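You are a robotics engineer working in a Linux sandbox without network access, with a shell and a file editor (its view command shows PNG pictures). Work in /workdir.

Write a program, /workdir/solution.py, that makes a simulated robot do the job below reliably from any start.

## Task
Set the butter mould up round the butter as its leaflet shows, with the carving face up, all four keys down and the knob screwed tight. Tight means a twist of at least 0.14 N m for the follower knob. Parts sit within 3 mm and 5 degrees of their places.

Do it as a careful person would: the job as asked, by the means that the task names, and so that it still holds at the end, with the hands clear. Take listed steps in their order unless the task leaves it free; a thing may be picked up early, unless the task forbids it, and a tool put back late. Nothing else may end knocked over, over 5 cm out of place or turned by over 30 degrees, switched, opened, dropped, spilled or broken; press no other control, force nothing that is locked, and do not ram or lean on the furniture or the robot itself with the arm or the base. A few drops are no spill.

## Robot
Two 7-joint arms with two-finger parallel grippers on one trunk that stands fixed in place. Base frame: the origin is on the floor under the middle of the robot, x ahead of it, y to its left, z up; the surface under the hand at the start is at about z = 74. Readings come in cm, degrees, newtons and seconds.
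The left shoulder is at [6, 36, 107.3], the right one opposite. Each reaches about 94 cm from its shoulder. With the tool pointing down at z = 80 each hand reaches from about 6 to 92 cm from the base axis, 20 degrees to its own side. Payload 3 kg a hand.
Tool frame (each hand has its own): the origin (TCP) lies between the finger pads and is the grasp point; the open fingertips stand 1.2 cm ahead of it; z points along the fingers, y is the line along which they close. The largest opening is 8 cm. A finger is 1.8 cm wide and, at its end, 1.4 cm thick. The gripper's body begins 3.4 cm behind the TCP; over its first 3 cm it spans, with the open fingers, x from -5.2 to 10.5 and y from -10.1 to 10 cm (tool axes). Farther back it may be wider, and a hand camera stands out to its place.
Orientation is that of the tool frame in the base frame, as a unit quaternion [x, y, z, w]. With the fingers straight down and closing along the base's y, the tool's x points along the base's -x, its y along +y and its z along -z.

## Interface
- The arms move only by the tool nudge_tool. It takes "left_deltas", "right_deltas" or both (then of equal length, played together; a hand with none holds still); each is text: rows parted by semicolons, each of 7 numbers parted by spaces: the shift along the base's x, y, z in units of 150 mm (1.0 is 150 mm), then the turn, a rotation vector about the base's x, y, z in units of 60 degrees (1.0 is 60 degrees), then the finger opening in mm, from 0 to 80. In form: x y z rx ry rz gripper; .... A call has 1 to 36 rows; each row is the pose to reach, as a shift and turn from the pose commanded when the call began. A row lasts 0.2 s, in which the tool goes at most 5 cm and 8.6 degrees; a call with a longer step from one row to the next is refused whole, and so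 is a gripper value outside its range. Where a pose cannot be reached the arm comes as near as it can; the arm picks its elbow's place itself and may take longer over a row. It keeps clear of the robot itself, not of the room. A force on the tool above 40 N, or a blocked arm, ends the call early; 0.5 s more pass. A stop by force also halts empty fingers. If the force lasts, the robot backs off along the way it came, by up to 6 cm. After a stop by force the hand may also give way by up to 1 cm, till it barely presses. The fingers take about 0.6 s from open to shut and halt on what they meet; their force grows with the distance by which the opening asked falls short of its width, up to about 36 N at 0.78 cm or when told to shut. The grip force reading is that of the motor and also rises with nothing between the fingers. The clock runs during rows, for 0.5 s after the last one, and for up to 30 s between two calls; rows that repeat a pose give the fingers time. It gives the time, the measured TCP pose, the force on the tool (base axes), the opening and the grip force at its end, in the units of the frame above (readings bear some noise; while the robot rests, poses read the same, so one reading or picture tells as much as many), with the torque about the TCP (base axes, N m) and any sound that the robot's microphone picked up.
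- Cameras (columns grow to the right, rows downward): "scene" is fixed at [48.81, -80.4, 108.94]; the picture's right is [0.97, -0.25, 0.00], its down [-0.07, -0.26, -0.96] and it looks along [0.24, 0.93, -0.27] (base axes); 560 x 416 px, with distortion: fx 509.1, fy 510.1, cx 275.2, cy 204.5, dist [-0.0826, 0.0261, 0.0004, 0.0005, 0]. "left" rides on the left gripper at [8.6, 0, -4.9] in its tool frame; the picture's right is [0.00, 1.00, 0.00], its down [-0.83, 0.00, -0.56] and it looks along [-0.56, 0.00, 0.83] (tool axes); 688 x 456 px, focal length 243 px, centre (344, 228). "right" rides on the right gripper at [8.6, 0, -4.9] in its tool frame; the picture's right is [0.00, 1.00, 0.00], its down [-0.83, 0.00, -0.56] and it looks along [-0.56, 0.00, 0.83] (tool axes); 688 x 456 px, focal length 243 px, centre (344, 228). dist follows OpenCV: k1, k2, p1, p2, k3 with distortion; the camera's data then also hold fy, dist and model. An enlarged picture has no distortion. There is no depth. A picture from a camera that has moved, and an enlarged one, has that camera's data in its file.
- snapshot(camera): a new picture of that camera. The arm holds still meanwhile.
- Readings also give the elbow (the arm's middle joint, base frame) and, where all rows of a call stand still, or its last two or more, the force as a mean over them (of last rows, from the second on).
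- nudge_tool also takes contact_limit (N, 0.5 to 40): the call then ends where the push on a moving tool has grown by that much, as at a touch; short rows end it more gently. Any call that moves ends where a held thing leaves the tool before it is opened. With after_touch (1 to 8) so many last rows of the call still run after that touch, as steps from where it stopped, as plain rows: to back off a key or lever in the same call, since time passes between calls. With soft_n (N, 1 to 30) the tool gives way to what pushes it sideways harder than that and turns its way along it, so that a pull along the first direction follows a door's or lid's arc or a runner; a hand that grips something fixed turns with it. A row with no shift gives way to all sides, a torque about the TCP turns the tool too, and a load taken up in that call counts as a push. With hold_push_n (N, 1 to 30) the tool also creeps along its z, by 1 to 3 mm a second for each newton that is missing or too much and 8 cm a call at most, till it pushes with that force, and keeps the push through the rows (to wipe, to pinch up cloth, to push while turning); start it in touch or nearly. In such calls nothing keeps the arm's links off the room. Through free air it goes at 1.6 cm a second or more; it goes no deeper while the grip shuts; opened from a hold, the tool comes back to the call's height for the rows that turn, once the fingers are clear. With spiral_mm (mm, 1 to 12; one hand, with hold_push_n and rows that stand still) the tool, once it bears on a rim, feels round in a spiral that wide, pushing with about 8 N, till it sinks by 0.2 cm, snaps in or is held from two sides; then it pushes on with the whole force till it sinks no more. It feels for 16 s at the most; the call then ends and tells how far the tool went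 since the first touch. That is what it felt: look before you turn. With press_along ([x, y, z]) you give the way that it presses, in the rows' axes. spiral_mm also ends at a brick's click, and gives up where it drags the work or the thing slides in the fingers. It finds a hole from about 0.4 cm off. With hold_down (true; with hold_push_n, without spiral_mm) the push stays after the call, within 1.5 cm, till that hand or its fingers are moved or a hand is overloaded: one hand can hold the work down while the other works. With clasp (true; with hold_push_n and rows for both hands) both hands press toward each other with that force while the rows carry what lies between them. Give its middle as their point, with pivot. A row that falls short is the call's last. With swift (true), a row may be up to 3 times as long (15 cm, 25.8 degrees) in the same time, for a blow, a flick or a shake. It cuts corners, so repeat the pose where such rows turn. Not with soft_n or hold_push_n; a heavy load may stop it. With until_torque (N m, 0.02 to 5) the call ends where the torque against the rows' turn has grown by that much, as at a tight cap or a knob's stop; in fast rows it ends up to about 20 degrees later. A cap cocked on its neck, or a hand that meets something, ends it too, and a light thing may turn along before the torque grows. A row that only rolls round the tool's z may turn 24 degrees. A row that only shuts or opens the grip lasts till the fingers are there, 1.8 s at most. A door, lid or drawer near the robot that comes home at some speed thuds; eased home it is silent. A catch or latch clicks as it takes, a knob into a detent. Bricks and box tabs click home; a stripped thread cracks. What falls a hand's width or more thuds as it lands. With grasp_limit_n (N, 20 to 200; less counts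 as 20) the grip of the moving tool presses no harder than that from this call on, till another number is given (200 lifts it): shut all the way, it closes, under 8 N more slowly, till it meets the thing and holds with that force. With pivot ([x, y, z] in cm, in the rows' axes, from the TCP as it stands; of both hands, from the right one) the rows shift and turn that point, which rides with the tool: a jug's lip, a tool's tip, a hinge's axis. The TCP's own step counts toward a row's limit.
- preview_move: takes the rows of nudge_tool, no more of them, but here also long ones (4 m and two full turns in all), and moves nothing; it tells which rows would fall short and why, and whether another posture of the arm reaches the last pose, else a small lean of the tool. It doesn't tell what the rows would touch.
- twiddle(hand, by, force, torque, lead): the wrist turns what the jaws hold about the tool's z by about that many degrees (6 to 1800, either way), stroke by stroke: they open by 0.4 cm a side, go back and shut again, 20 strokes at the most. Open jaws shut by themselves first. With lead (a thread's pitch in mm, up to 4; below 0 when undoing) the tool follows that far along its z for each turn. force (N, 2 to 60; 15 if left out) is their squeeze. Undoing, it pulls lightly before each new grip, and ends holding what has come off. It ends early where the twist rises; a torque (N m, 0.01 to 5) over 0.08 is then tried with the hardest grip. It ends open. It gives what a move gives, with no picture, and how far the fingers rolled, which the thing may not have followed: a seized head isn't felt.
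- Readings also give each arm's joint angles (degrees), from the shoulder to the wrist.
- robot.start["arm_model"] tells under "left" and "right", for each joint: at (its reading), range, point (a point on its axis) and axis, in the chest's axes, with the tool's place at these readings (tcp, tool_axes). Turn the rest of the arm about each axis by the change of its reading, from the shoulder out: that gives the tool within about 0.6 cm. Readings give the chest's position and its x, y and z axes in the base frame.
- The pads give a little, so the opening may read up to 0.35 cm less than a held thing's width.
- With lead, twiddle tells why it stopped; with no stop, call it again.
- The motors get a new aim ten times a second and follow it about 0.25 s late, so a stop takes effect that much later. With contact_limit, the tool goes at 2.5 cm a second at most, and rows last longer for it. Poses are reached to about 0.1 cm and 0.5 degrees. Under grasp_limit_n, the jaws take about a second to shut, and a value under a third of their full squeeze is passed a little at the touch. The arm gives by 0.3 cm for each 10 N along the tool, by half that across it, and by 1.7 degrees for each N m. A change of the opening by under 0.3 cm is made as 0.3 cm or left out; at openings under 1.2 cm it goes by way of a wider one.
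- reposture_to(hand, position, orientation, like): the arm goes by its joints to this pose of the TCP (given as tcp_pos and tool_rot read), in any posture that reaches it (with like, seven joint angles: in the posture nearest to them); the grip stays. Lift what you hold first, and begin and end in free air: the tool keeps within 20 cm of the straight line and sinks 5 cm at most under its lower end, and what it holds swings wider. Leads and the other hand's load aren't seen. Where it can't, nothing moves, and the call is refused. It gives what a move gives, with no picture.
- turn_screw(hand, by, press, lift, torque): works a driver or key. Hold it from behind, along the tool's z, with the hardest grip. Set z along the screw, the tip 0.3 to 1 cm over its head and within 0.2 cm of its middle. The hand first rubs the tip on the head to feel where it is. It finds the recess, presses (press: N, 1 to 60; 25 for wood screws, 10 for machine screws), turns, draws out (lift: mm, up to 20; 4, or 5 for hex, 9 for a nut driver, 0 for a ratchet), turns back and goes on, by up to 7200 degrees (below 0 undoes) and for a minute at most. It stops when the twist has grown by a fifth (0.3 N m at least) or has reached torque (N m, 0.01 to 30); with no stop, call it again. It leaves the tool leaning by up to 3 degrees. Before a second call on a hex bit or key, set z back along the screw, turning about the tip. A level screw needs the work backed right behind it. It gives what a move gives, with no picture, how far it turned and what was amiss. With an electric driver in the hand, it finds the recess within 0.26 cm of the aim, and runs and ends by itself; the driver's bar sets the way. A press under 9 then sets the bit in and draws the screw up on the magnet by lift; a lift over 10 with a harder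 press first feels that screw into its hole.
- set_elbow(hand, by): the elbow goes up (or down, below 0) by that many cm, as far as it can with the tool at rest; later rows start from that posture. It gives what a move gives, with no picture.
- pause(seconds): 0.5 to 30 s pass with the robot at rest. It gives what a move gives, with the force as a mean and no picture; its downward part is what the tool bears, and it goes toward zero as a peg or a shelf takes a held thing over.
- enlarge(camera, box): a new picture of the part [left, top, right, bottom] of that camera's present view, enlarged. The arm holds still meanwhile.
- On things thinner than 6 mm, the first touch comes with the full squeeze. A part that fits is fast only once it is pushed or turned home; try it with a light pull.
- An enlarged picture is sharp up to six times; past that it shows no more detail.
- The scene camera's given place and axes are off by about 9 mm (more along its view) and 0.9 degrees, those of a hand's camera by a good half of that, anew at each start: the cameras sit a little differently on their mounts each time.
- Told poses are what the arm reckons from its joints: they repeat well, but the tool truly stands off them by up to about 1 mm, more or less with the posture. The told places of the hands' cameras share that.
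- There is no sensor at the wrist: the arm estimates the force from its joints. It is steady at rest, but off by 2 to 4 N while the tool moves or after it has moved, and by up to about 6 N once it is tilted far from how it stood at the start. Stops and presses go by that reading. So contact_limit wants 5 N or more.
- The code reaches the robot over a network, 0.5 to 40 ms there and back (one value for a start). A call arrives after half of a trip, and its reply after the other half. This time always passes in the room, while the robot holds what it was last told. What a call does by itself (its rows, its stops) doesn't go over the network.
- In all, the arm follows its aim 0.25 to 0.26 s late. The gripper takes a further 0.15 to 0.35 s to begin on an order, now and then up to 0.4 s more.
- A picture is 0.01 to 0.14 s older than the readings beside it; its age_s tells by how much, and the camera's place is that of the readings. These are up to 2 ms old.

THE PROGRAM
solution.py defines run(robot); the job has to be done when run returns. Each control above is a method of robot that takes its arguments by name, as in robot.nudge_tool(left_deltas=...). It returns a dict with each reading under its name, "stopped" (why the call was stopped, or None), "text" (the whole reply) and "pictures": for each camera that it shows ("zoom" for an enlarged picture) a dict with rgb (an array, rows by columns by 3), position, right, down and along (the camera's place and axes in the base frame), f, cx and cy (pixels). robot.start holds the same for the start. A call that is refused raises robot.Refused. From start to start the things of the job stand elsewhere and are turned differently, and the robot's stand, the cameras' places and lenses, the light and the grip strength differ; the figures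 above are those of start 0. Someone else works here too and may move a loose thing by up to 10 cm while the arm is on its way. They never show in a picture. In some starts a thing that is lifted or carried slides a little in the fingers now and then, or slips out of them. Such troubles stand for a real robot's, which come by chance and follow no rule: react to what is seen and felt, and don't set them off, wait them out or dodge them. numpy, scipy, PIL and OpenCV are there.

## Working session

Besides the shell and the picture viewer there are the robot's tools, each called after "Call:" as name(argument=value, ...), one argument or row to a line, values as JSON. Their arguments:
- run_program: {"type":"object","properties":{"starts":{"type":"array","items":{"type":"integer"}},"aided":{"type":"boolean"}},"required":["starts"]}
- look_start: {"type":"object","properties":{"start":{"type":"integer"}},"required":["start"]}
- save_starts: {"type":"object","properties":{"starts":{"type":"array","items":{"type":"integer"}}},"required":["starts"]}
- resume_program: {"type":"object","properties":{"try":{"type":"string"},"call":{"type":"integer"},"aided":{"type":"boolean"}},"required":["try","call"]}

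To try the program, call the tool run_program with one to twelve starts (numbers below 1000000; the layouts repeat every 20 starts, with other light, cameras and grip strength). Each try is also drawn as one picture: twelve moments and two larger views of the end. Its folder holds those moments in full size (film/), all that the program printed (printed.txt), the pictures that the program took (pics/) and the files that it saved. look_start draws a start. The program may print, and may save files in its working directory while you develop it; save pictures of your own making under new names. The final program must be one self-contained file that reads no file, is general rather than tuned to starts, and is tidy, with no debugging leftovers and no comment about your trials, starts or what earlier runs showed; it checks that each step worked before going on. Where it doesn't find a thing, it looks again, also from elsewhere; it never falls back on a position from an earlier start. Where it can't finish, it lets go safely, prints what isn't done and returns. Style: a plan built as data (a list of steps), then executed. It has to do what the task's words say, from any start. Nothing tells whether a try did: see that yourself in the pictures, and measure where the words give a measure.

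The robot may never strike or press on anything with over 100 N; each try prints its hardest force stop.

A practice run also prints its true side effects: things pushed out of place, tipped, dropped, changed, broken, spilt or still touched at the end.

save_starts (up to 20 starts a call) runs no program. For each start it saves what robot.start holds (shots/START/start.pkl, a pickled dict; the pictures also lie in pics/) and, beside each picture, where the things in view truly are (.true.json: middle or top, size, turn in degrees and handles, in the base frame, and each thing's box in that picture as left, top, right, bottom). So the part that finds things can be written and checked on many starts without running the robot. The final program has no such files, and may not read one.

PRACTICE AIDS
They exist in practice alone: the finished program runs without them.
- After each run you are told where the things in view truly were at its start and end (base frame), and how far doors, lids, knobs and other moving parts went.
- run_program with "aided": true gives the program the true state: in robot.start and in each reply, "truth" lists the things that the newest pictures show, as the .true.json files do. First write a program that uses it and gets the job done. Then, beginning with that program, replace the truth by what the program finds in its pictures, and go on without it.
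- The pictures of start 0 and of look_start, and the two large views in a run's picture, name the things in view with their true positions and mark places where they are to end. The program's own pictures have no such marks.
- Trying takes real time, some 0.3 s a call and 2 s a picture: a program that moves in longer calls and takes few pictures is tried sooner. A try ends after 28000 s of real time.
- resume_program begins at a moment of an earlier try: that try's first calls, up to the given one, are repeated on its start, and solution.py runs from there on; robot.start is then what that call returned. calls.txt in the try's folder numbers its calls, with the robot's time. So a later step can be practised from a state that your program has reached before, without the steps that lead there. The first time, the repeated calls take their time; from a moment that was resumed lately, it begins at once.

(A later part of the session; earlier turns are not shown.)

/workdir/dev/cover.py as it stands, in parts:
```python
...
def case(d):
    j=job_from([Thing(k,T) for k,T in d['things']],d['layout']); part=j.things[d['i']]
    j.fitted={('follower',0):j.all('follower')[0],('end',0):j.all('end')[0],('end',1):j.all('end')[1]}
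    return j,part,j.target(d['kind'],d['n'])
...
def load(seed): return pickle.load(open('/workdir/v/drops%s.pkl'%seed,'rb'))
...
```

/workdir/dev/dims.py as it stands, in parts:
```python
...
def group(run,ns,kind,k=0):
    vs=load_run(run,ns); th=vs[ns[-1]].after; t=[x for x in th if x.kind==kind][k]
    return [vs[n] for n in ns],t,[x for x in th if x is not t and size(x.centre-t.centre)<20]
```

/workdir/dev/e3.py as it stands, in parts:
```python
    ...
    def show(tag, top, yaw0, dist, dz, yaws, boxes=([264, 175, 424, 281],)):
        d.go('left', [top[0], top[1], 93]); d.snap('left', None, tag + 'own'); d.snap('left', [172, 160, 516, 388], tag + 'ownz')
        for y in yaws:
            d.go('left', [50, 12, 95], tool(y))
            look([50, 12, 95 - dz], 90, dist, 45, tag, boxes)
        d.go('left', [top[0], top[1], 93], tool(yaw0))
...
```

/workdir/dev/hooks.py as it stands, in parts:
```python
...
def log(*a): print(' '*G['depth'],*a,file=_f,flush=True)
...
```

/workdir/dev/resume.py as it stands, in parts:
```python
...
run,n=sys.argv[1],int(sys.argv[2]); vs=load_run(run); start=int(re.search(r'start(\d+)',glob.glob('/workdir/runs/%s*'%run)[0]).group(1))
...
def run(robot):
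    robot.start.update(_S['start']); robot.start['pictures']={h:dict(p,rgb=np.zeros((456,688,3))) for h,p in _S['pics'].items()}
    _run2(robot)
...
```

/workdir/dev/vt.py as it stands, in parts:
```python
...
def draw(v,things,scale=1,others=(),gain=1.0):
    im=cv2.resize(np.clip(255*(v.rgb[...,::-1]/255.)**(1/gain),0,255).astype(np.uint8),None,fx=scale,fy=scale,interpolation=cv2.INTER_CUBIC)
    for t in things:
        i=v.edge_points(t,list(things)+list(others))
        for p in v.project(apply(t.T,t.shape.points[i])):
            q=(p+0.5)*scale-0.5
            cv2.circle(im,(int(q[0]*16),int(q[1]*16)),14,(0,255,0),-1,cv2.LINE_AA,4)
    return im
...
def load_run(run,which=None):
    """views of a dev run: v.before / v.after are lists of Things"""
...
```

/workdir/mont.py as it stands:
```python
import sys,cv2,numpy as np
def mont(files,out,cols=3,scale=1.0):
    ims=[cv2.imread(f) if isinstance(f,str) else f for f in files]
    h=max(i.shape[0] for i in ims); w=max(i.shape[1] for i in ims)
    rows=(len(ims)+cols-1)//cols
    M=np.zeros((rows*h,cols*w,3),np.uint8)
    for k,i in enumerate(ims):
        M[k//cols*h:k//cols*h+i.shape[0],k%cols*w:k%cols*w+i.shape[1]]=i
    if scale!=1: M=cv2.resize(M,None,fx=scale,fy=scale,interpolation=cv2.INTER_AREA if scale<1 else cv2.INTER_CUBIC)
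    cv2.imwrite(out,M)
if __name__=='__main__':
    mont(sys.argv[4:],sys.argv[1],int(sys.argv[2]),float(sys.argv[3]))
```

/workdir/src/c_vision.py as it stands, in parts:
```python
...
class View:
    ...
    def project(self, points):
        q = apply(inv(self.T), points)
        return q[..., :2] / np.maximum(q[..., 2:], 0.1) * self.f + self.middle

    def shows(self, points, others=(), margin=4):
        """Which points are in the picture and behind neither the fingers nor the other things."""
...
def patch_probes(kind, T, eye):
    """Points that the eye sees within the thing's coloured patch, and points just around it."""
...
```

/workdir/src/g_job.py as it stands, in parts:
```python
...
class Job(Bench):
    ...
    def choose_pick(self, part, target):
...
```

```bash
cd /workdir && cat src/c_vision.py; grep -nE "misfit.*pla" runs/065_start130/log.txt | cut -c1-150
```

```text
# ---------------------------------------------------------------- seeing

COARSE, FINE = (0.8, 0.5, 0.25, 0.1, 0.05), (0.3, 0.15, 0.08, 0.05)
GAMMA = 2.2


class Mount:
    """How a hand's camera truly sits, as a correction to its told pose (in the camera's axes)."""

    def __init__(self):
        self.error, self.known = np.zeros(6), False


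class View:
    """One picture of a hand's camera; the blockers are the robot's own parts that may be in it."""

    def __init__(self, picture, mount, blockers):
        axes = Rotation.from_matrix(np.array([picture[k] for k in ("right", "down", "along")]).T).as_matrix()
        self.told = pose(picture["position"], axes)
        self.f, self.middle = picture["f"], np.array([picture["cx"], picture["cy"]]) - 0.5
        self.rgb = np.asarray(picture["rgb"])[..., :3]
        self.smooth = cv2.GaussianBlur(self.rgb.astype(np.float32), (0, 0), 0.8)
        self.mount, self.blockers = mount, blockers
        self.error = np.zeros(6)

    @property
    def T(self):
        return self.told @ moved(np.eye(4), self.mount.error + self.error)

    @property
    def eye(self):
        return self.T[:3, 3]

    def project(self, points):
        q = apply(inv(self.T), points)
        return q[..., :2] / np.maximum(q[..., 2:], 0.1) * self.f + self.middle

    def shows(self, points, others=(), margin=4):
        """Which points are in the picture and behind neither the fingers nor the other things."""
        pixels = self.project(points)
        seen = np.all((pixels > margin) & (pixels < np.array(self.rgb.shape[1::-1]) - 1 - margin), axis=1)
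        for blockers, grown in ((bodies(others), 0.0), (self.blockers, 0.15)):
            for shape, T in blockers:
                seen[seen] = ~shape.hides(apply(inv(T), self.eye), apply(inv(T), points[seen]), grown)
        return seen

    def edge_points(self, thing, others=()):
        index = thing.shape.outline(apply(inv(thing.T), self.eye))
        return index[self.shows(apply(thing.T, thing.shape.points[index]), [t for t in others if t is not thing])]

    def across(self, points, tangents):
        """Pixels of edge points, and the unit normals of their edges in the picture."""
        pixels = self.project(points)
        along = unit(self.project(points + 0.01 * tangents) - pixels)
        return pixels, along[..., ::-1] * [-1, 1]

    def edge_strength(self, pixels, normals, reach):
        """Offsets along the normals, how much of an edge lies at each (0 to 1), and how steeply the light changes there."""
        offsets = np.arange(-reach - 1, reach + 1.01, 0.5)
        line = pixels[:, None] + offsets[:, None] * normals[:, None]
        colours = 0
        for aside in (-2.0, 0.0, 2.0):
            at = (line + aside * (normals[:, ::-1] * [1, -1])[:, None]).astype(np.float32)
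            colours = colours + cv2.remap(self.smooth, at[..., 0], at[..., 1], cv2.INTER_LINEAR,
                                          borderMode=cv2.BORDER_REPLICATE) / 3
        level = cv2.blur(colours, (13, 1))[:, 1:-1] + 12
        strength = np.linalg.norm(contrast((colours[:, 2:] - colours[:, :-2]) / level), axis=-1)
        return offsets[1:-1], strength, strength * level.mean(-1) * (colours[:, 1:-1].mean(-1) + 1) ** (GAMMA - 1)


def contrast(change):
    """Relative changes of red, green and blue as one of brightness and two of hue, which count more."""
    return change @ np.array([[0.4, 2.0, 0.0], [0.4, -2.0, -1.0], [0.2, 0.0, 1.0]], np.float32)


def match_edges(view, thing, index, tolerance):
    """For each edge point the likeliest edge of the picture: its pixel, normal and weight."""
    points = apply(thing.T, thing.shape.points[index])
    pixels, normals = view.across(points, thing.shape.tangents[index] @ thing.T[:3, :3].T)
    scale = view.f / np.linalg.norm(points - view.eye, axis=1)
    sigma = np.maximum(tolerance * scale, 1.2)
    offsets, strength, steepness = view.edge_strength(pixels, normals, min(40, np.ceil(2.5 * sigma.max())))
    before, here, after = strength[:, :-2], strength[:, 1:-1], strength[:, 2:]
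    merit = (here >= before) * (here > after) * here ** 2 / (here ** 2 + 0.05 ** 2) * here ** 0.25
    merit = merit * np.exp(-0.5 * (offsets[1:-1] / sigma[:, None]) ** 2)
    k = (np.arange(len(index)), merit.argmax(1))
    a, b, c = [np.log(steepness[k[0], k[1] + i] + 1e-9) for i in range(3)]
    offset = offsets[1:-1][k[1]] + np.clip(0.25 * (a - c) / np.minimum(a - 2 * b + c, -1e-9), -1, 1)
    weight = here[k] ** 2 / (here[k] ** 2 + 0.04 ** 2) * (merit[k] > 0.01)
    return pixels + offset[:, None] * normals, normals, weight * thing.shape.weights[index], sigma


class Prior:
    """What is known of a thing's pose before a fit: its spread along and about the given axes."""

    def __init__(self, T, shift, turn, axes=np.eye(3)):
        self.T = T
        frame = np.kron(np.eye(2), axes)
        self.information = frame @ np.diag(np.r_[np.broadcast_to(shift, 3), np.broadcast_to(turn, 3)] ** -2.0) @ frame.T


def on_table(thing, spread, slack=1.0):
    """The prior of a thing that lies flat on the table; the slack allows for a camera that is not calibrated."""
    return Prior(flat(*thing.p[:2], TABLE, yaw_of(thing.T)), (spread, spread, 0.08 * slack), (0.15 * slack, 0.15 * slack, 8 * spread))


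def seated(rider, carrier):
    seat = carrier.T @ rider.seat
    return Prior(seat, *PLAY[rider.kind], seat[:3, :3])


def fit(views, priors, others=(), tolerances=FINE, calibrate=False):
    """Moves the things (the keys of priors, with their riders) until their edges lie on those of the pictures.

    With several views each may shift by the arm's error; with calibrate the cameras' mounts are fitted too.
    Once those are known, the riders may move within their play.
    Returns for each thing and rider how many of its visible edge points were found, and their number.
    """
    carriers = {t: carrier for carrier in priors for t in [carrier] + carrier.riders}
    scene = list(carriers) + [t for t in others if t not in carriers]
    spreads = {v: np.repeat([0.04, 0.06], 3) for v in views if len(views) > 1}
    spreads.update({v.mount: np.repeat([0.5, 0.6], 3) for v in views if calibrate})
    for stage, tolerance in enumerate(tolerances):
        playing = [t for t in carriers if t not in priors and views[0].mount.known and tolerance <= 0.5]
        if stage % 2 == 0:
            visible = {(v, t): v.edge_points(t, scene) for v in views for t in carriers}
        for _ in range(2):
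            matches = [(v, t, i) + match_edges(v, t, i, tolerance) for (v, t), i in visible.items() if len(i)]
            for _ in range(3):
                support = fit_step(matches, carriers, {t: seated(t, carriers[t]) for t in playing} | priors, spreads)
    return support


def fit_step(matches, carriers, priors, spreads):
    slot = {x: slice(6 * i, 6 * i + 6) for i, x in enumerate(list(priors) + list(spreads))}
    H, g = np.zeros((6 * len(slot),) * 2), np.zeros(6 * len(slot))
    support = {t: np.zeros(2) for t in carriers}
    for view, thing, index, pixels, normals, weight, sigma in matches:
        T = view.T
        points = apply(thing.T, thing.shape.points[index])
        q = apply(inv(T), points)
        miss = np.sum((pixels - view.project(points)) * normals, 1)
        pull = np.c_[normals, -np.sum(normals * q[:, :2], 1) / q[:, 2]] * view.f / q[:, 2:]
        push = pull @ T[:3, :3].T
        J = np.zeros((len(index), len(g)))
        for x in (thing, carriers[thing]):
            if x in slot:
                J[:, slot[x]] = np.c_[push, np.radians(np.cross(points - x.p, push))]
        for x in (view, view.mount):
            if x in slot:
                J[:, slot[x]] = -np.c_[pull, np.radians(np.cross(q, pull))]
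        w = weight / (1 + (miss / (0.6 * sigma)) ** 2) ** 2 / np.maximum(sigma, 1.5) ** 2
        H += J.T @ (J * w[:, None])
        g += J.T @ (w * miss)
        support[thing] += np.sum(weight * (np.abs(miss) < 0.9 * sigma)), thing.shape.weights[index].sum()
    for thing, prior in priors.items():
        H[slot[thing], slot[thing]] += prior.information
        g[slot[thing]] += prior.information @ step_between(thing.T, prior.T)
    for x, spread in spreads.items():
        H[slot[x], slot[x]] += np.diag(spread ** -2.0)
        g[slot[x]] -= x.error / spread ** 2
    step = np.linalg.solve(H, g)
    for thing in priors:
        thing.move_to(moved(thing.T, step[slot[thing]]))
    for x in spreads:
        x.error = x.error + step[slot[x]]
    return support


def share_found(*supports):
    """The share of the visible edges that were found; too few of them count against it.

    Of several things the worst are left out, up to a third of the edges, since they may be off their places.
    """
    supports = np.array(sorted(supports, key=lambda support: support[0] / max(support[1], 1e-6)))
    hits, count = supports[np.cumsum(supports[:, 1]) >= supports[:, 1].sum() / 3].sum(0)
    return hits / max(count, 20.0)


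def hue_of(rgb, name):
    r, g, b = np.moveaxis(np.log(rgb + 4), -1, 0)
    return {"red": r - g - 0.6 * (g - b), "yellow": g - b - 1.6 * np.maximum(r - g, 0), "dark": -g,
            "blue": np.clip(b - r, -0.3, 0.2), "white": np.minimum(r, b)}[name]


def onto_level(points, eye, z):
    """Where the rays from the eye through the points meet the level z."""
    return eye + (points - eye) * ((z - eye[2]) / np.minimum(points[..., 2:] - eye[2], -0.1))


def patch_probes(kind, T, eye):
    """Points that the eye sees within the thing's coloured patch, and points just around it."""
    patch = apply(T, KINDS[kind].patch)
    ring = onto_level(patch, eye, patch[:, 2].mean())
    ring = ring[ConvexHull(ring[:, :2], qhull_options="QJ").vertices]
    ring = np.vstack([ring, ring[:1]])
    run = np.r_[0, np.cumsum(np.linalg.norm(np.diff(ring, axis=0), axis=1))]
    ring = np.array([np.interp(np.linspace(0, run[-1], 16, endpoint=False), run, c) for c in ring.T]).T
    outward = unit(np.cross(np.roll(ring, -1, 0) - np.roll(ring, 1, 0), Z))
    return ring + (ring.mean(0) - ring) * np.tile([0.3, 0.6], 8)[:, None], ring + 0.8 * outward


def shows_hue(kind, T):
    """Whether a thing that lies so has a hue to go by: a side has none, nor has the back of the plate."""
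    return kind != "side" and (kind != "plate" or tilt_of(T) < 60)


def hue_merit(view, thing):
    """From -1 to 1: how well the thing's hue stands out from what lies around it; None where too little of it shows."""
    kind, levels = KINDS[thing.kind], []
    for points in patch_probes(thing.kind, thing.T, view.eye):
        u, v = view.project(points[view.shows(points)]).round().astype(int).T
        if len(u) < 4:
            return None
        levels.append(hue_of(view.smooth[v, u], kind.hue).mean())
    return float(np.clip((levels[0] - levels[1]) / kind.contrast, -1, 1))


class Overhead:
    """A view redrawn as a map of a part of the table, in which a shape can be slid about."""

    CELL, STRIDE, MARGIN, DIRECTIONS = 0.2, 0.4, 16.0, 12

    def __init__(self, view, middle, reach, known):
        self.view, self.eye, self.middle = view, view.eye, np.r_[middle[:2], TABLE]
        self.shifts = [np.arange(-r, r + 0.01, self.STRIDE) for r in reach]
        self.half = np.add(reach, self.MARGIN)
        xs, ys = [np.arange(-half, half, self.CELL) for half in self.half]
        grid = self.middle + xs[:, None, None] * X + ys[None, :, None] * Y
        pixels = view.project(grid).astype(np.float32)
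        detail = max(0.8, 0.4 * self.CELL * view.f / size(self.middle - self.eye))
        picture = cv2.GaussianBlur(view.rgb.astype(np.float32), (0, 0), detail)
        self.rgb = cv2.remap(picture, pixels[..., 0], pixels[..., 1], cv2.INTER_LINEAR, borderMode=cv2.BORDER_REPLICATE)
        coarse = grid[::3, ::3]
        seen = view.shows(coarse.reshape(-1, 3)).reshape(coarse.shape[:2])
        self.seen = seen.repeat(3, 0).repeat(3, 1)[:len(xs), :len(ys)]
        level = cv2.blur(self.rgb, (5, 5)) + 12
        dx, dy = [contrast(np.gradient(self.rgb, axis=k) / level) for k in (0, 1)]
        angles = np.arange(self.DIRECTIONS) * np.pi / self.DIRECTIONS
        change = np.array([np.linalg.norm(dx * float(np.cos(a)) + dy * float(np.sin(a)), axis=-1) for a in angles])
        change = np.maximum(change - 1.5 * np.roll(change, self.DIRECTIONS // 2, 0), 0)
        edges = np.array([cv2.blur(cv2.dilate(c / (c + 0.05), np.ones((3, 3))), (3, 3)) for c in change])
        self.edges = np.where(self.seen & ~self.explained(known), edges, 0.2).astype(np.float32)

    def cells(self, points, k, shifts):
        """The map's rows (k = 0) or columns in which the points show, for each of their shifts along that axis."""
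        scale = (TABLE - self.eye[2]) / np.minimum(points[:, 2:] - self.eye[2], -0.1)
        at = self.eye[k] + (points[:, k:k + 1] + shifts - self.eye[k]) * scale - self.middle[k] + self.half[k]
        return np.clip(at / self.CELL + 0.5, 0, self.seen.shape[k] - 1).astype(int)

    def directions(self, points, tangents):
        along = onto_level(points + 0.01 * tangents, self.eye, 0) - onto_level(points, self.eye, 0)
        return np.round(np.arctan2(along[:, 0], -along[:, 1]) * self.DIRECTIONS / np.pi).astype(int) % self.DIRECTIONS

    def explained(self, known):
        """For each direction, the cells that hold an edge of a known thing."""
        taken = np.zeros((self.DIRECTIONS,) + self.seen.shape, bool)
        for thing in known:
            index = self.view.edge_points(thing, known)
            points = apply(thing.T, thing.shape.points[index])
            direction = self.directions(points, thing.shape.tangents[index] @ thing.T[:3, :3].T)
            taken[direction, self.cells(points, 0, 0)[:, 0], self.cells(points, 1, 0)[:, 0]] = True
        return maximum_filter(taken, (3, 5, 5), mode=("wrap", "nearest", "nearest"))

    def gather(self, maps, which, points):
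        """The mean of the maps at the points, for every shift of the points."""
        rows, columns = [self.cells(points, k, self.shifts[k]) for k in (0, 1)]
        return sum(maps[w][a][:, b] for w, a, b in zip(which, rows, columns)) / len(points)

    def candidates(self, model, any_way_up):
        """Yields a score and a pose for the best places of a thing like the model, as if it lay on the table."""
        name, kind = model.kind, KINDS[model.kind]
        shape, rests, heights = kind.shape, kind.rests, (0,)
        if model.riders:
            shape, rests = model.shape_with_riders(), [(rot(Z, yaw_of(model.T) - 45), 90)]
        elif any_way_up:
            rests, heights = ANY_WAY_UP, (1, 7)
        hue = hue_of(self.rgb, kind.hue)
        hue = np.where(self.seen, hue, np.median(hue))[None]
        for (rest, headings), height in itertools.product(rests, heights):
            poses, best, which = [], -np.inf, 0
            for yaw in np.arange(0, headings, np.clip(45 / shape.radius, 3, 15)):
                R = rot(Z, yaw) @ rest
                T = resting(shape, R, self.middle + height * Z)
                index = shape.outline(apply(inv(T), self.eye))
                low = apply(T, shape.points[index])[:, 2] < TABLE + height + 10
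                share = np.cumsum(shape.weights[index] * np.where(low, 1, 0.01))
                index = index[np.searchsorted(share, np.linspace(0, share[-1], 70, endpoint=False))]
                points = apply(T, shape.points[index])
                inside, around = [self.gather(hue, [0] * 16, p) for p in patch_probes(name, T, self.eye)]
                score = self.gather(self.edges, self.directions(points, shape.tangents[index] @ R.T), points)
                score += 0.25 * np.clip((inside - around) / kind.contrast, -1, 1) * shows_hue(name, T)
                best, which = np.maximum(score, best), np.where(score > best, len(poses), which)
                poses.append(T)
            for i, j in np.argwhere(best == maximum_filter(best, 5)):
                T = shifted(poses[which[i, j]], (self.shifts[0][i], self.shifts[1][j], 0))
                centre = apply(T, shape.centre)
                yield best[i, j], shifted(T, onto_level(centre, self.eye, centre[2] - height) - centre)


def raised_onto(thing, eye, others):
    """The pose of a thing on the table, moved toward the eye until it lies on whatever stands there."""
    shifts = np.arange(10, -0.1, -0.2)[:, None] * (eye - thing.centre) / (eye[2] - thing.centre[2])
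    feet = np.r_[thing.centre[:2], TABLE - 0.01] + shifts
    inside = np.any([feet[:, 2] < TABLE] + [t.shape.distance(apply(inv(t.T), feet)) < 0 for t in others], axis=0)
    return shifted(thing.T, shifts[inside.argmax()])


def settle(views, thing, others):
    """Fits a roughly placed thing; returns how sure it is that it lies there (about 0 to 1)."""
    slack = 1.0 if views[0].mount.known else 8.0
    prior = on_table(thing, 1.5, slack) if thing.kind in FITTINGS else Prior(thing.T, (1.5, 1.5, 0.8), (8, 8, 15))
    share = share_found(*fit(views, {thing: prior}, others, COARSE).values())
    merits = [merit for merit in (hue_merit(v, thing) for v in views) if merit is not None]
    hue = 1.0 if thing.riders else np.mean(merits or 0.0) if shows_hue(thing.kind, thing.T) else 0.7
    inner = apply(thing.T, thing.shape.inner)
    clash = np.any([inner[:, 2] < TABLE] + [t.shape.distance(apply(inv(t.T), inner)) < 0 for t in others if t is not thing], axis=0)
    return 0.75 * share + 0.25 * hue - 0.5 * max(0.0, clash.mean() - 0.3)


def refine(views, thing, others):
    """Like settle, but where the fit stays poor it begins again from a little aside."""
    start, results = thing.T, []
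    toward_eye = unit(views[0].eye - thing.centre)
    for aside in [0 * X] + [s * 0.8 * d for d in (X, Y, toward_eye, 2 * toward_eye) for s in (-1, 1)]:
        thing.move_to(shifted(start, aside))
        results.append((settle(views, thing, others), thing.T))
        if results[-1][0] > 0.82:
            break
    sureness, T = max(results, key=lambda result: result[0])
    thing.move_to(T)
    return sureness


def search(view, model, middle, reach, others, any_way_up):
    """The likeliest things like the model within reach (along x and y) of the middle, each with how sure it is."""
    found = Overhead(view, middle, reach, others).candidates(model, any_way_up)
    results, twins = [], [t for t in others if t.kind == model.kind]
    for _, T in sorted(found, key=lambda candidate: -candidate[0])[:4 if model.riders else 30 if any_way_up else 8]:
        thing = model.copy_at(T)
        if model.kind not in FITTINGS:
            thing.T = raised_onto(thing, view.eye, others)
        sureness = settle([view], thing, others)
        if all(size(thing.centre - t.centre) > 1 for t in twins):
            results.append((sureness, thing))
    return sorted(results, key=lambda result: -result[0])
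94:  misfit [v45] 0.11 [ 0.06  0.07  0.05 -0.14  0.15  0.04] pla 172/176 true[-0.02  0.15 -0.08] 
127:   misfit [v57,v58] 0.26 [ 0.09  0.   -0.24 -0.27 -0.11  0.14] pla 65/76 true[0.02 0.06 0.28] 
```

```bash
cd /workdir && grep -nE "> (inspect|fit_part|hang|slide|recover)|!!" runs/065_start130/log.txt | cut -c1-120 | head -40; sed -n 123,130p runs/065_start130/log.txt | cut -c1-170; sed -n 255,275p runs/065_start130/log.txt | cut -c1-170
```

```text
15: > fit_part end 0 call 28 t 99.2
33: > fit_part end 1 call 49 t 132.5
39:  !! fit_part the left hand stopped in row 4 (left hand): the held thing left the tool; the commanded pose is now the
40: > recover call 57 t 147.5
42:  > inspect call 60 t 152.2
45: > fit_part end 1 call 64 t 160.2
74: > fit_part plate 0 call 108 t 267.4
95: > fit_part butter 0 call 134 t 303.6
114: > hang_on_tenons side 0 call 353 t 628.0
120:  !! hang_on_tenons the left hand stopped in row 4 (left hand): the held thing left the tool; the commanded pose is 
121: > recover call 362 t 647.2
123:  > inspect call 365 t 653.0
129: > hang_on_tenons side 0 call 369 t 661.0
149: > slide_home side 0 call 394 t 700.6
160: > hang_on_tenons side 1 call 411 t 729.5
179: > slide_home side 1 call 432 t 764.1
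190: > fit_part key 0 call 451 t 802.1
209: > fit_part key 1 call 473 t 840.6
227: > fit_part key 2 call 494 t 876.1
246: > fit_part key 3 call 517 t 911.4
265: > fit_part follower 0 call 538 t 946.3
285: > fit_part knob 0 call 565 t 988.1
310: > inspect call 611 t 1222.4
323: > fit_part plate 0 call 616 t 1234.4
327:  !! fit_part the plate lies where no hand can take it
328: > recover call 620 t 1244.4
330:  > inspect call 623 t 1280.7
342: > fit_part plate 0 call 627 t 1286.6
346:  !! fit_part the plate lies where no hand can take it
347: > recover call 631 t 1297.0
349:  > inspect call 634 t 1333.4
361: > fit_part plate 0 call 638 t 1339.7
365:  !! fit_part the plate lies where no hand can take it
366: > recover call 642 t 1350.6
368:  > inspect call 645 t 1387.0
380: > fit_part plate 0 call 649 t 1392.9
384:  !! fit_part the plate lies where no hand can take it
  > inspect call 365 t 653.0
   examine [v57,v58] sole@[68.18 10.14 75.41]/82/t0 sol 302/383 end 301/374 end 310/406 pla 95/118 but 144/153 true[ 0.12  0.06 -0.01] 
   misfit [v57,v58] 0.03 [ 0.01  0.02  0.03  0.14 -0.12  0.01] end 303/374 true[ 0.05 -0.03 -0.03] 
   misfit [v57,v58] 0.06 [-0.01  0.03  0.03 -0.08  0.02 -0.09] end 311/407 true[ 0.08  0.02 -0.04] 
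   misfit [v57,v58] 0.26 [ 0.09  0.   -0.24 -0.27 -0.11  0.14] pla 65/76 true[0.02 0.06 0.28] 
   misfit [v57,v58] 0.10 [-0.03 -0.09 -0.    0.19  0.22  0.15] but 145/154 true[ 0.13  0.07 -0.01] 
 > hang_on_tenons side 0 call 369 t 661.0
  examine [v59,v60] side@[79.24 38.45 77.81]/-97/t0 sid 243/305 true[0.06 0.05 0.19] 
  measure_hold v112 tcp[ 0.01 -0.12  5.32] lean[-0.    0.02 -1.  ] key 42/50 true[ 0.21  0.07 -0.07] 
  confirm v112 True sole@[68.22 10.1  75.4 ]/82/t0 step[ 0.02 -0.03  0.01 -0.02 -0.02  0.11] sol 11/15 end 11/12 end 44/57 but 25/25 sid 38/46 sid 102/117 key 14/15 key 2
  measure off[-0.08 -0.    3.38 -1.47 -0.49 -0.26] F[-0.4 -1.  -1.4] ae[ 0.04 -0.1  -0.  ] 
     * left [64.62 18.7  84.58] F [-0.8, -1.0, -1.0] gap 2.12 35.3 ['stopped in row 16 (left hand): touch']
  measure_hold v113 tcp[ 0.03 -0.02  5.38] lean[-0.    0.03 -1.  ] key 23/29 true[ 0.02  0.01 -0.01] 
  confirm v113 True sole@[68.25 10.14 75.38]/82/t0 step[ 0.03  0.04 -0.02  0.02  0.01 -0.21] sol 8/13 end 61/73 but 14/16 sid 46/52 sid 60/72 key 1/1 key 12/12 true[0.05 
  measure off[-0.02 -0.07  0.04 -0.45  0.69  0.15] F[-0.8 -1.  -1. ] ae[-0.04  0.05  0.01] 
  grip left 3.10 gap 3.13 N 0.0
  confirm v114 True sole@[68.19 10.15 75.39]/82/t0 step[-0.06  0.01  0.01  0.    0.02 -0.06] sol 41/53 end 76/86 but 25/32 sid 56/66 sid 78/94 key 3/3 true[0.11 0.05 0.01
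  misfit [v114] 0.04 [ 0.05  0.01 -0.02  0.02 -0.32  0.25] key 41/46 true[ 0.06 -0.01  0.03] 
 > fit_part follower 0 call 538 t 946.3
  examine [v115,v116] follower@[ 54.41 -13.61  76.62]/119/t8 fol 299/330 true[-0.01  0.11 -0.22] 
  choose_pick follower@[ 54.41 -13.61  76.62]/119/t8 [right,G(p[0. 0. 3.] z[ 0.  0. -1.] y[0. 1. 0.] w2.2 r-4 o4.749999999999993)] J[ 44.25  12.    17.05 -83.29] 
  confirm v117 True follower@[ 54.41 -13.61  76.62]/119/t8 step[ 0.   -0.    0.    0.03  0.1   0.03] fol 436/488 true[-0.01  0.11 -0.22] 
  confirm v118 True follower@[ 54.42 -13.61  76.62]/119/t8 step[ 0.01  0.01  0.   -0.01  0.05  0.01] fol 430/487 true[-0.02  0.11 -0.22] 
  grip right 0.00 gap 2.20 N 20.8
  grip right 0.00 gap 2.16 N 34.3
  measure_hold v119 tcp[ 0.04 -0.    2.88] lean[-0.    0.05 -1.  ] fol 87/102 true[-0.02  0.13 -0.23] 
  measure_hold v120 tcp[ 0.04 -0.01  2.89] lean[-0.    0.06 -1.  ] fol 86/104 true[-0.04  0.17 -0.27] 
  confirm v120 True sole@[68.26 10.   75.45]/82/t0 step[ 0.07 -0.15  0.06  0.05  0.01 -0.2 ] sol 60/66 end 40/44 end 29/43 but 9/11 sid 40/56 sid 23/34 key 28/29 key 28/2
  measure off[ 0.23  0.06  3.87 -0.25 -0.13  0.56] F[-1.2  2.  -1.5] ae[ 0.05  0.06 -0.06] 
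```

```bash
cd /workdir && export OMP_NUM_THREADS=1 OPENBLAS_NUM_THREADS=1 && sed -n 149,160p runs/065_start141/log.txt | cut -c1-150; cat > v/t1.py <<'E'
exec(open('/workdir/dev/vt.py').read())
ims=[]
V=load_run('065_start141',[66,69,102,103]); th=V[103].after
for n,v in V.items():
    ims.append(draw(v,[t for t in th if t.kind=='side'] if n>100 else [],1,th,1.4)); print(n,v.eye)
cv2.imwrite('v/show.png',cv2.resize(np.vstack([np.hstack(ims[i:i+2]) for i in (0,2)]),None,fx=0.85,fy=0.85,interpolation=cv2.INTER_AREA))
E
python3 v/t1.py; cat v/cov1.txt | grep -E "NONE|HOOK" | grep -v key
```

```text
  examine None side@[82.86 23.82 77.21]/-87/t0 sid 90/317 true[ 4.64  0.28 -1.41] 
  > relocate side@[82.86 23.82 77.21]/-87/t0 call 312 t 543.0
   best_in side 0.67 side@[79.55 23.18 77.14]/92/t80 
   best_in side 0.71 side@[80.53 28.84 85.77]/38/t91 (53s)
   examine None side@[79.55 23.18 77.14]/-88/t80 sid 141/433 true[ 7.95  0.92 -1.34] 
   best_in side 0.76 side@[87.4  24.15 75.19]/92/t97 
   best_in side 0.84 side@[82.69 25.23 87.52]/-88/t111 (52s)
   examine None side@[82.69 25.23 87.52]/-88/t111 sid 161/422 true[  4.81  -1.13 -11.72] 
   best_in side 0.68 side@[86.81 24.16 75.4 ]/92/t87 (6s)
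   examine None side@[86.81 24.16 75.4 ]/-88/t87 sid 174/336 true[ 0.69 -0.06  0.4 ] 
   best_in side 0.73 side@[83.99 24.71 78.88]/92/t10 
   best_in side 0.77 side@[84.94 26.67 85.53]/118/t65 (44s)
66 [ 70.46   25.696 106.707]
69 [ 81.814  30.731 106.597]
102 [77.28  33.501 99.082]
103 [ 89.087  29.185 101.294]
5 0 side 1 [75.2  1.2 76.3] tilt 121 NONE  25s
9 0 knob 0 [61.1 11.7 76.3] tilt 7 NONE  83s
22 2 butter 0 [ 88.  -25.7  76.6] tilt 15 HOOK  17s
43 4 side 0 [74.6 27.7 76.5] tilt 90 NONE  37s
49 4 knob 0 [60.8 14.7 75.6] tilt 76 NONE  79s
62 6 butter 0 [ 93.7 -26.7  76.1] tilt 180 NONE  15s
101 9 knob 0 [66.  14.9 75.6] tilt 77 NONE  95s
128 12 side 0 [82.8 21.2 74.7] tilt 90 NONE  23s
```

View /workdir/v/show.png

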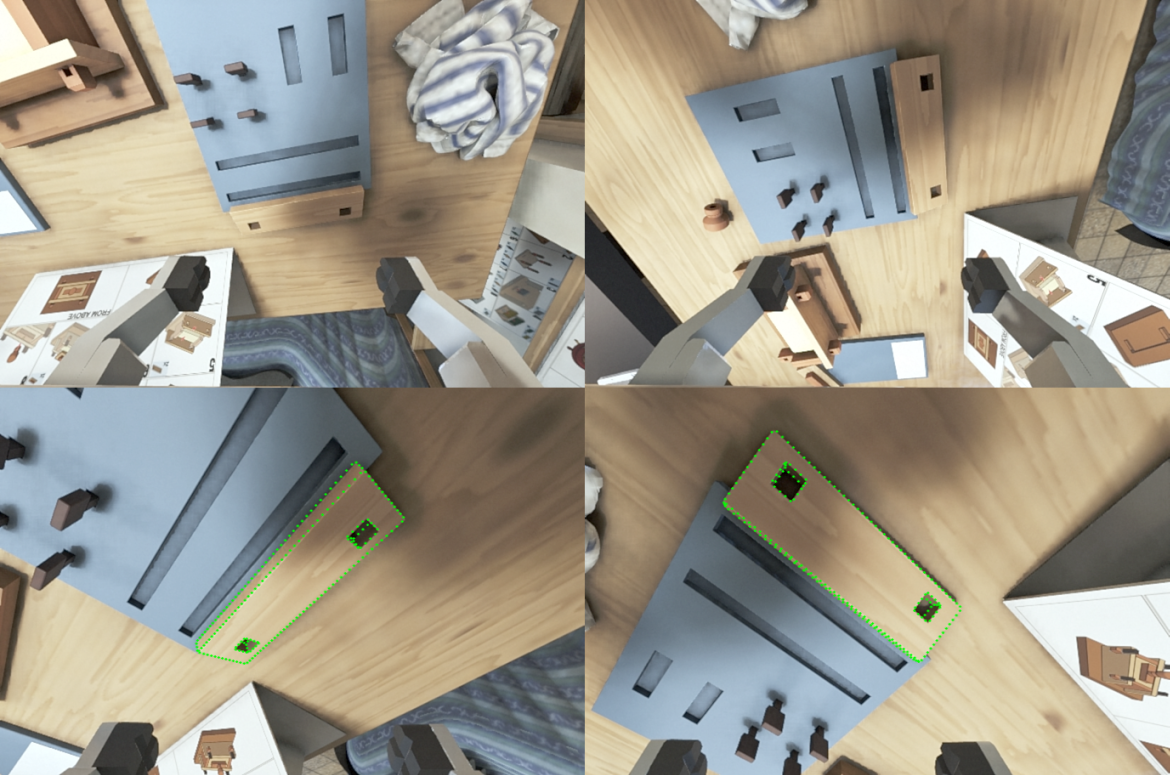

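```bash
cd /workdir && export OMP_NUM_THREADS=1 OPENBLAS_NUM_THREADS=1 && cat dev/resume.py; cat dev/ed.py; tail -1 v/cov1.txt; awk '{k=$3; for(i=1;i<=NF;i++) if($i~/^(FIT|PASS|LAY|HOOK|NONE)$/) c[k" "$i]++} END{for(x in c) printf "%s %s; ", x,c[x]}' v/cov1.txt; cat > v/t2.py <<'E'
import sys; sys.argv=sys.argv[:1]
exec(open('/workdir/dev/cover.py').read())
import cProfile,pstats
j,part,target=case(load(1)[43])
cProfile.run('j.choose_pick(part,target)','v/prof')
pstats.Stats('v/prof').sort_stats('cumtime').print_stats(16)
E
python3 v/t2.py | tail -22 | cut -c1-130
```

```text
# usage: resume.py RUN VIEW  -> v/res.py (append after hooks): state after that view
exec(open('/workdir/dev/vt.py').read())
import base64,re
run,n=sys.argv[1],int(sys.argv[2]); vs=load_run(run); start=int(re.search(r'start(\d+)',glob.glob('/workdir/runs/%s*'%run)[0]).group(1))
mounts={v.log['hand']:v.mount.error for k,v in sorted(vs.items()) if k<=n}
st=Fake(start%20).start
d=dict(things=vs[n].log['after'],mounts=mounts,start={k:st[k] for k in('arm_model','chest position','chest axes')},pics={h:{k:(v if k!='rgb' else None) for k,v in st['pictures'][h].items()} for h in('left','right')})
open('/workdir/v/res.py','w').write('''
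import base64
_S=pickle.loads(base64.b64decode(%r))
def survey(self):
    self.things=[Thing(k,T) for k,T in _S['things']]
    for h in self.hands: h.mount.error=_S['mounts'][h.name]; h.mount.known=True
    for k,Ps in PLACES.items():
        for i,P in enumerate(Ps):
            for t in self.all(k):
                if size(t.p-(self.sole.T@P)[:3,3])<0.6: self.fitted[k,i]=t; self.sole.riders.append(t); PLAN.remove(('fit_part',k,i))
    r=self.all('rack')[0]
    r.riders=[t for k,Ps in RACK_SLOTS.items() for P in Ps for t in self.all(k) if size(t.p-(r.T@P)[:3,3])<0.6]
Job.survey=survey
_run2=run
def run(robot):
    robot.start.update(_S['start']); robot.start['pictures']={h:dict(p,rgb=np.zeros((456,688,3))) for h,p in _S['pics'].items()}
    _run2(robot)
'''%base64.b64encode(pickle.dumps(d)))
def sub(path,old,new):
    path=__import__('glob').glob('/workdir/src/%s_*.py'%path)[0] if len(path)==1 else path
    s=open(path).read(); assert s.count(old)==1,(path,old,s.count(old)); open(path,'w').write(s.replace(old,new))
def between(path,a,b,new):
    path=__import__('glob').glob('/workdir/src/%s_*.py'%path)[0] if len(path)==1 else path
    s=open(path).read(); assert s.count(a)==1,(path,a,s.count(a)); i=s.index(a); j=s.index(b,i+1) if b else len(s); open(path,'w').write(s[:i]+new+s[j:])
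149 14 key 0 [76.9 30.6 76.9] tilt 90 PASS roll 0 3s
key PASS 7; butter PASS 1; knob FIT 3; knob NONE 3; plate FIT 13; end PASS 10; follower PASS 1; key NONE 25; end FIT 15; knob PASS 7; end LAY 5; follower FIT 13; side PASS 6; butter NONE 1; butter HOOK 1; butter FIT 12; side FIT 20; plate PASS 1; side NONE 3;    Ordered by: cumulative time
   List reduced from 118 to 16 due to restriction <16>

   ncalls  tottime  percall  cumtime  percall filename:lineno(function)
        1    0.000    0.000   61.746   61.746 {built-in method builtins.exec}
        1    0.000    0.000   61.746   61.746 <string>:1(<module>)
        1    0.001    0.001   61.746   61.746 /workdir/src/g_job.py:90(choose_pick)
        1    0.001    0.001   61.499   61.499 {built-in method builtins.next}
        3    1.054    0.351   61.498   20.499 /workdir/src/e_grasp.py:125(picks)
     2424    0.078    0.000   44.416    0.018 /workdir/src/e_grasp.py:76(opening_for)
    10428    6.311    0.001   42.470    0.004 /workdir/src/a_geom.py:206(clearance)
     4002    0.010    0.000   38.562    0.010 {built-in method builtins.all}
     8004    0.047    0.000   38.561    0.005 /workdir/src/e_grasp.py:83(<genexpr>)
     4002    0.029    0.000   38.375    0.010 /workdir/src/e_grasp.py:70(room_for)
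220878/84426    0.230    0.000   38.030    0.000 {built-in method builtins.min}
    12006    0.063    0.000   37.692    0.003 /workdir/src/e_grasp.py:73(<genexpr>)
   142792    1.021    0.000   20.713    0.000 /workdir/src/a_geom.py:192(distance)
   452282    7.244    0.000   15.839    0.000 /workdir/src/a_geom.py:97(distance)
  1054348   12.909    0.000   12.909    0.000 {method 'reduce' of 'numpy.ufunc' objects}
```

```bash
cd /workdir && export OMP_NUM_THREADS=1 OPENBLAS_NUM_THREADS=1 && pkill -f cover.py; cat > v/t3.py <<'E'
exec(open('/workdir/dev/vt.py').read())
R=collections.defaultdict(list)
for run in sorted(glob.glob('runs/06[235]_*')):
    V=load_run(run.split('/')[1],range(0,8))
    if 7 not in V: continue
    th=V[7].after
    for v in V.values():
        for t in th:
            if t.kind in('leaflet','sole'): continue
            p=patch_probes(t.kind,t.T,v.eye)[0]; p=p[v.shows(p,[o for o in th if o is not t])]
            if len(p)<8: continue
            u,w=v.project(p).round().astype(int).T; c=np.log(v.smooth[w,u]+4)
            R[t.kind].append(np.median(c[:,2]-c[:,0]))
for k,a in R.items(): print(k,len(a),np.percentile(a,[0,2,10,50,90,98,100]).round(2))
E
python3 v/t3.py
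```

```text
Traceback (most recent call last):
  File "/workdir/v/t3.py", line 4, in <module>
    V=load_run(run.split('/')[1],range(0,8))
  File "<string>", line 45, in load_run
IndexError: list index out of range
```

```bash
cd /workdir && export OMP_NUM_THREADS=1 OPENBLAS_NUM_THREADS=1 && sed -i "s#glob.glob('runs/06\[235\]_\*')#glob.glob('runs/06[235]_*/log.pkl')#" v/t3.py && python3 v/t3.py; du -sh runs; df -h /workdir | tail -1
```

```text
rack 63 [0.07 0.08 0.14 0.21 0.27 0.38 0.41]
end 101 [-0.94 -0.9  -0.82 -0.74 -0.62 -0.52 -0.44]
side 120 [-0.65 -0.64 -0.6  -0.48 -0.31 -0.26 -0.09]
key 377 [-0.51 -0.41 -0.35 -0.14  0.16  0.24  0.44]
board 81 [-0.04  0.04  0.11  0.21  0.28  0.34  0.38]
plate 83 [-0.74 -0.72 -0.66 -0.46 -0.37 -0.31 -0.1 ]
butter 60 [-0.76 -0.74 -0.67 -0.35 -0.23 -0.2  -0.11]
knob 70 [-0.96 -0.91 -0.84 -0.76 -0.65 -0.59 -0.56]
follower 52 [-0.87 -0.86 -0.83 -0.74 -0.61 -0.49 -0.48]
4.6G	runs
/dev/vda        252G  6.2G   75G   8% /
```

```bash
cd /workdir && python3 - <<'E'
import re,glob,collections
import numpy as np
R=collections.defaultdict(list)
for f in glob.glob('runs/0[56]*/log.txt'):
    for l in open(f):
        m=re.match(r'\s*examine (\S+) (\w+)@.*?/t(\d+) \w+ (\d+)/(\d+).*true\[(.*?)\]',l)
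        if m:
            e=np.linalg.norm([float(x) for x in m.group(6).split()]); s=int(m.group(4))/max(20,int(m.group(5)))
            R[m.group(2),m.group(1)!='None',e<0.6].append(round(s,2))
for k in sorted(R): a=sorted(R[k]); print(k,len(a),a[:6] if k[2] else a[::-1][:6])
E
```

```text
('butter', True, np.True_) 35 [0.84, 0.86, 0.86, 0.87, 0.87, 0.87]
('end', False, np.False_) 7 [0.2, 0.17, 0.15, 0.14, 0.13, 0.12]
('end', True, np.True_) 10 [0.71, 0.73, 0.79, 0.81, 0.85, 0.85]
('follower', True, np.True_) 19 [0.71, 0.76, 0.79, 0.79, 0.8, 0.81]
('key', False, np.False_) 3 [0.2, 0.17, 0.07]
('key', True, np.True_) 16 [0.78, 0.79, 0.8, 0.8, 0.8, 0.81]
('knob', False, np.False_) 8 [0.26, 0.26, 0.23, 0.23, 0.21, 0.21]
('knob', True, np.True_) 20 [0.77, 0.8, 0.8, 0.84, 0.84, 0.84]
('plate', False, np.False_) 3 [0.36, 0.2, 0.18]
('plate', True, np.False_) 4 [0.97, 0.96, 0.96, 0.95]
('plate', True, np.True_) 34 [0.89, 0.89, 0.89, 0.9, 0.91, 0.91]
('rack', True, np.True_) 2 [0.8, 0.82]
('side', False, np.False_) 12 [0.52, 0.51, 0.51, 0.5, 0.49, 0.42]
('side', True, np.True_) 10 [0.67, 0.69, 0.74, 0.78, 0.79, 0.8]
('sole', True, np.True_) 162 [0.65, 0.65, 0.67, 0.67, 0.67, 0.68]
```

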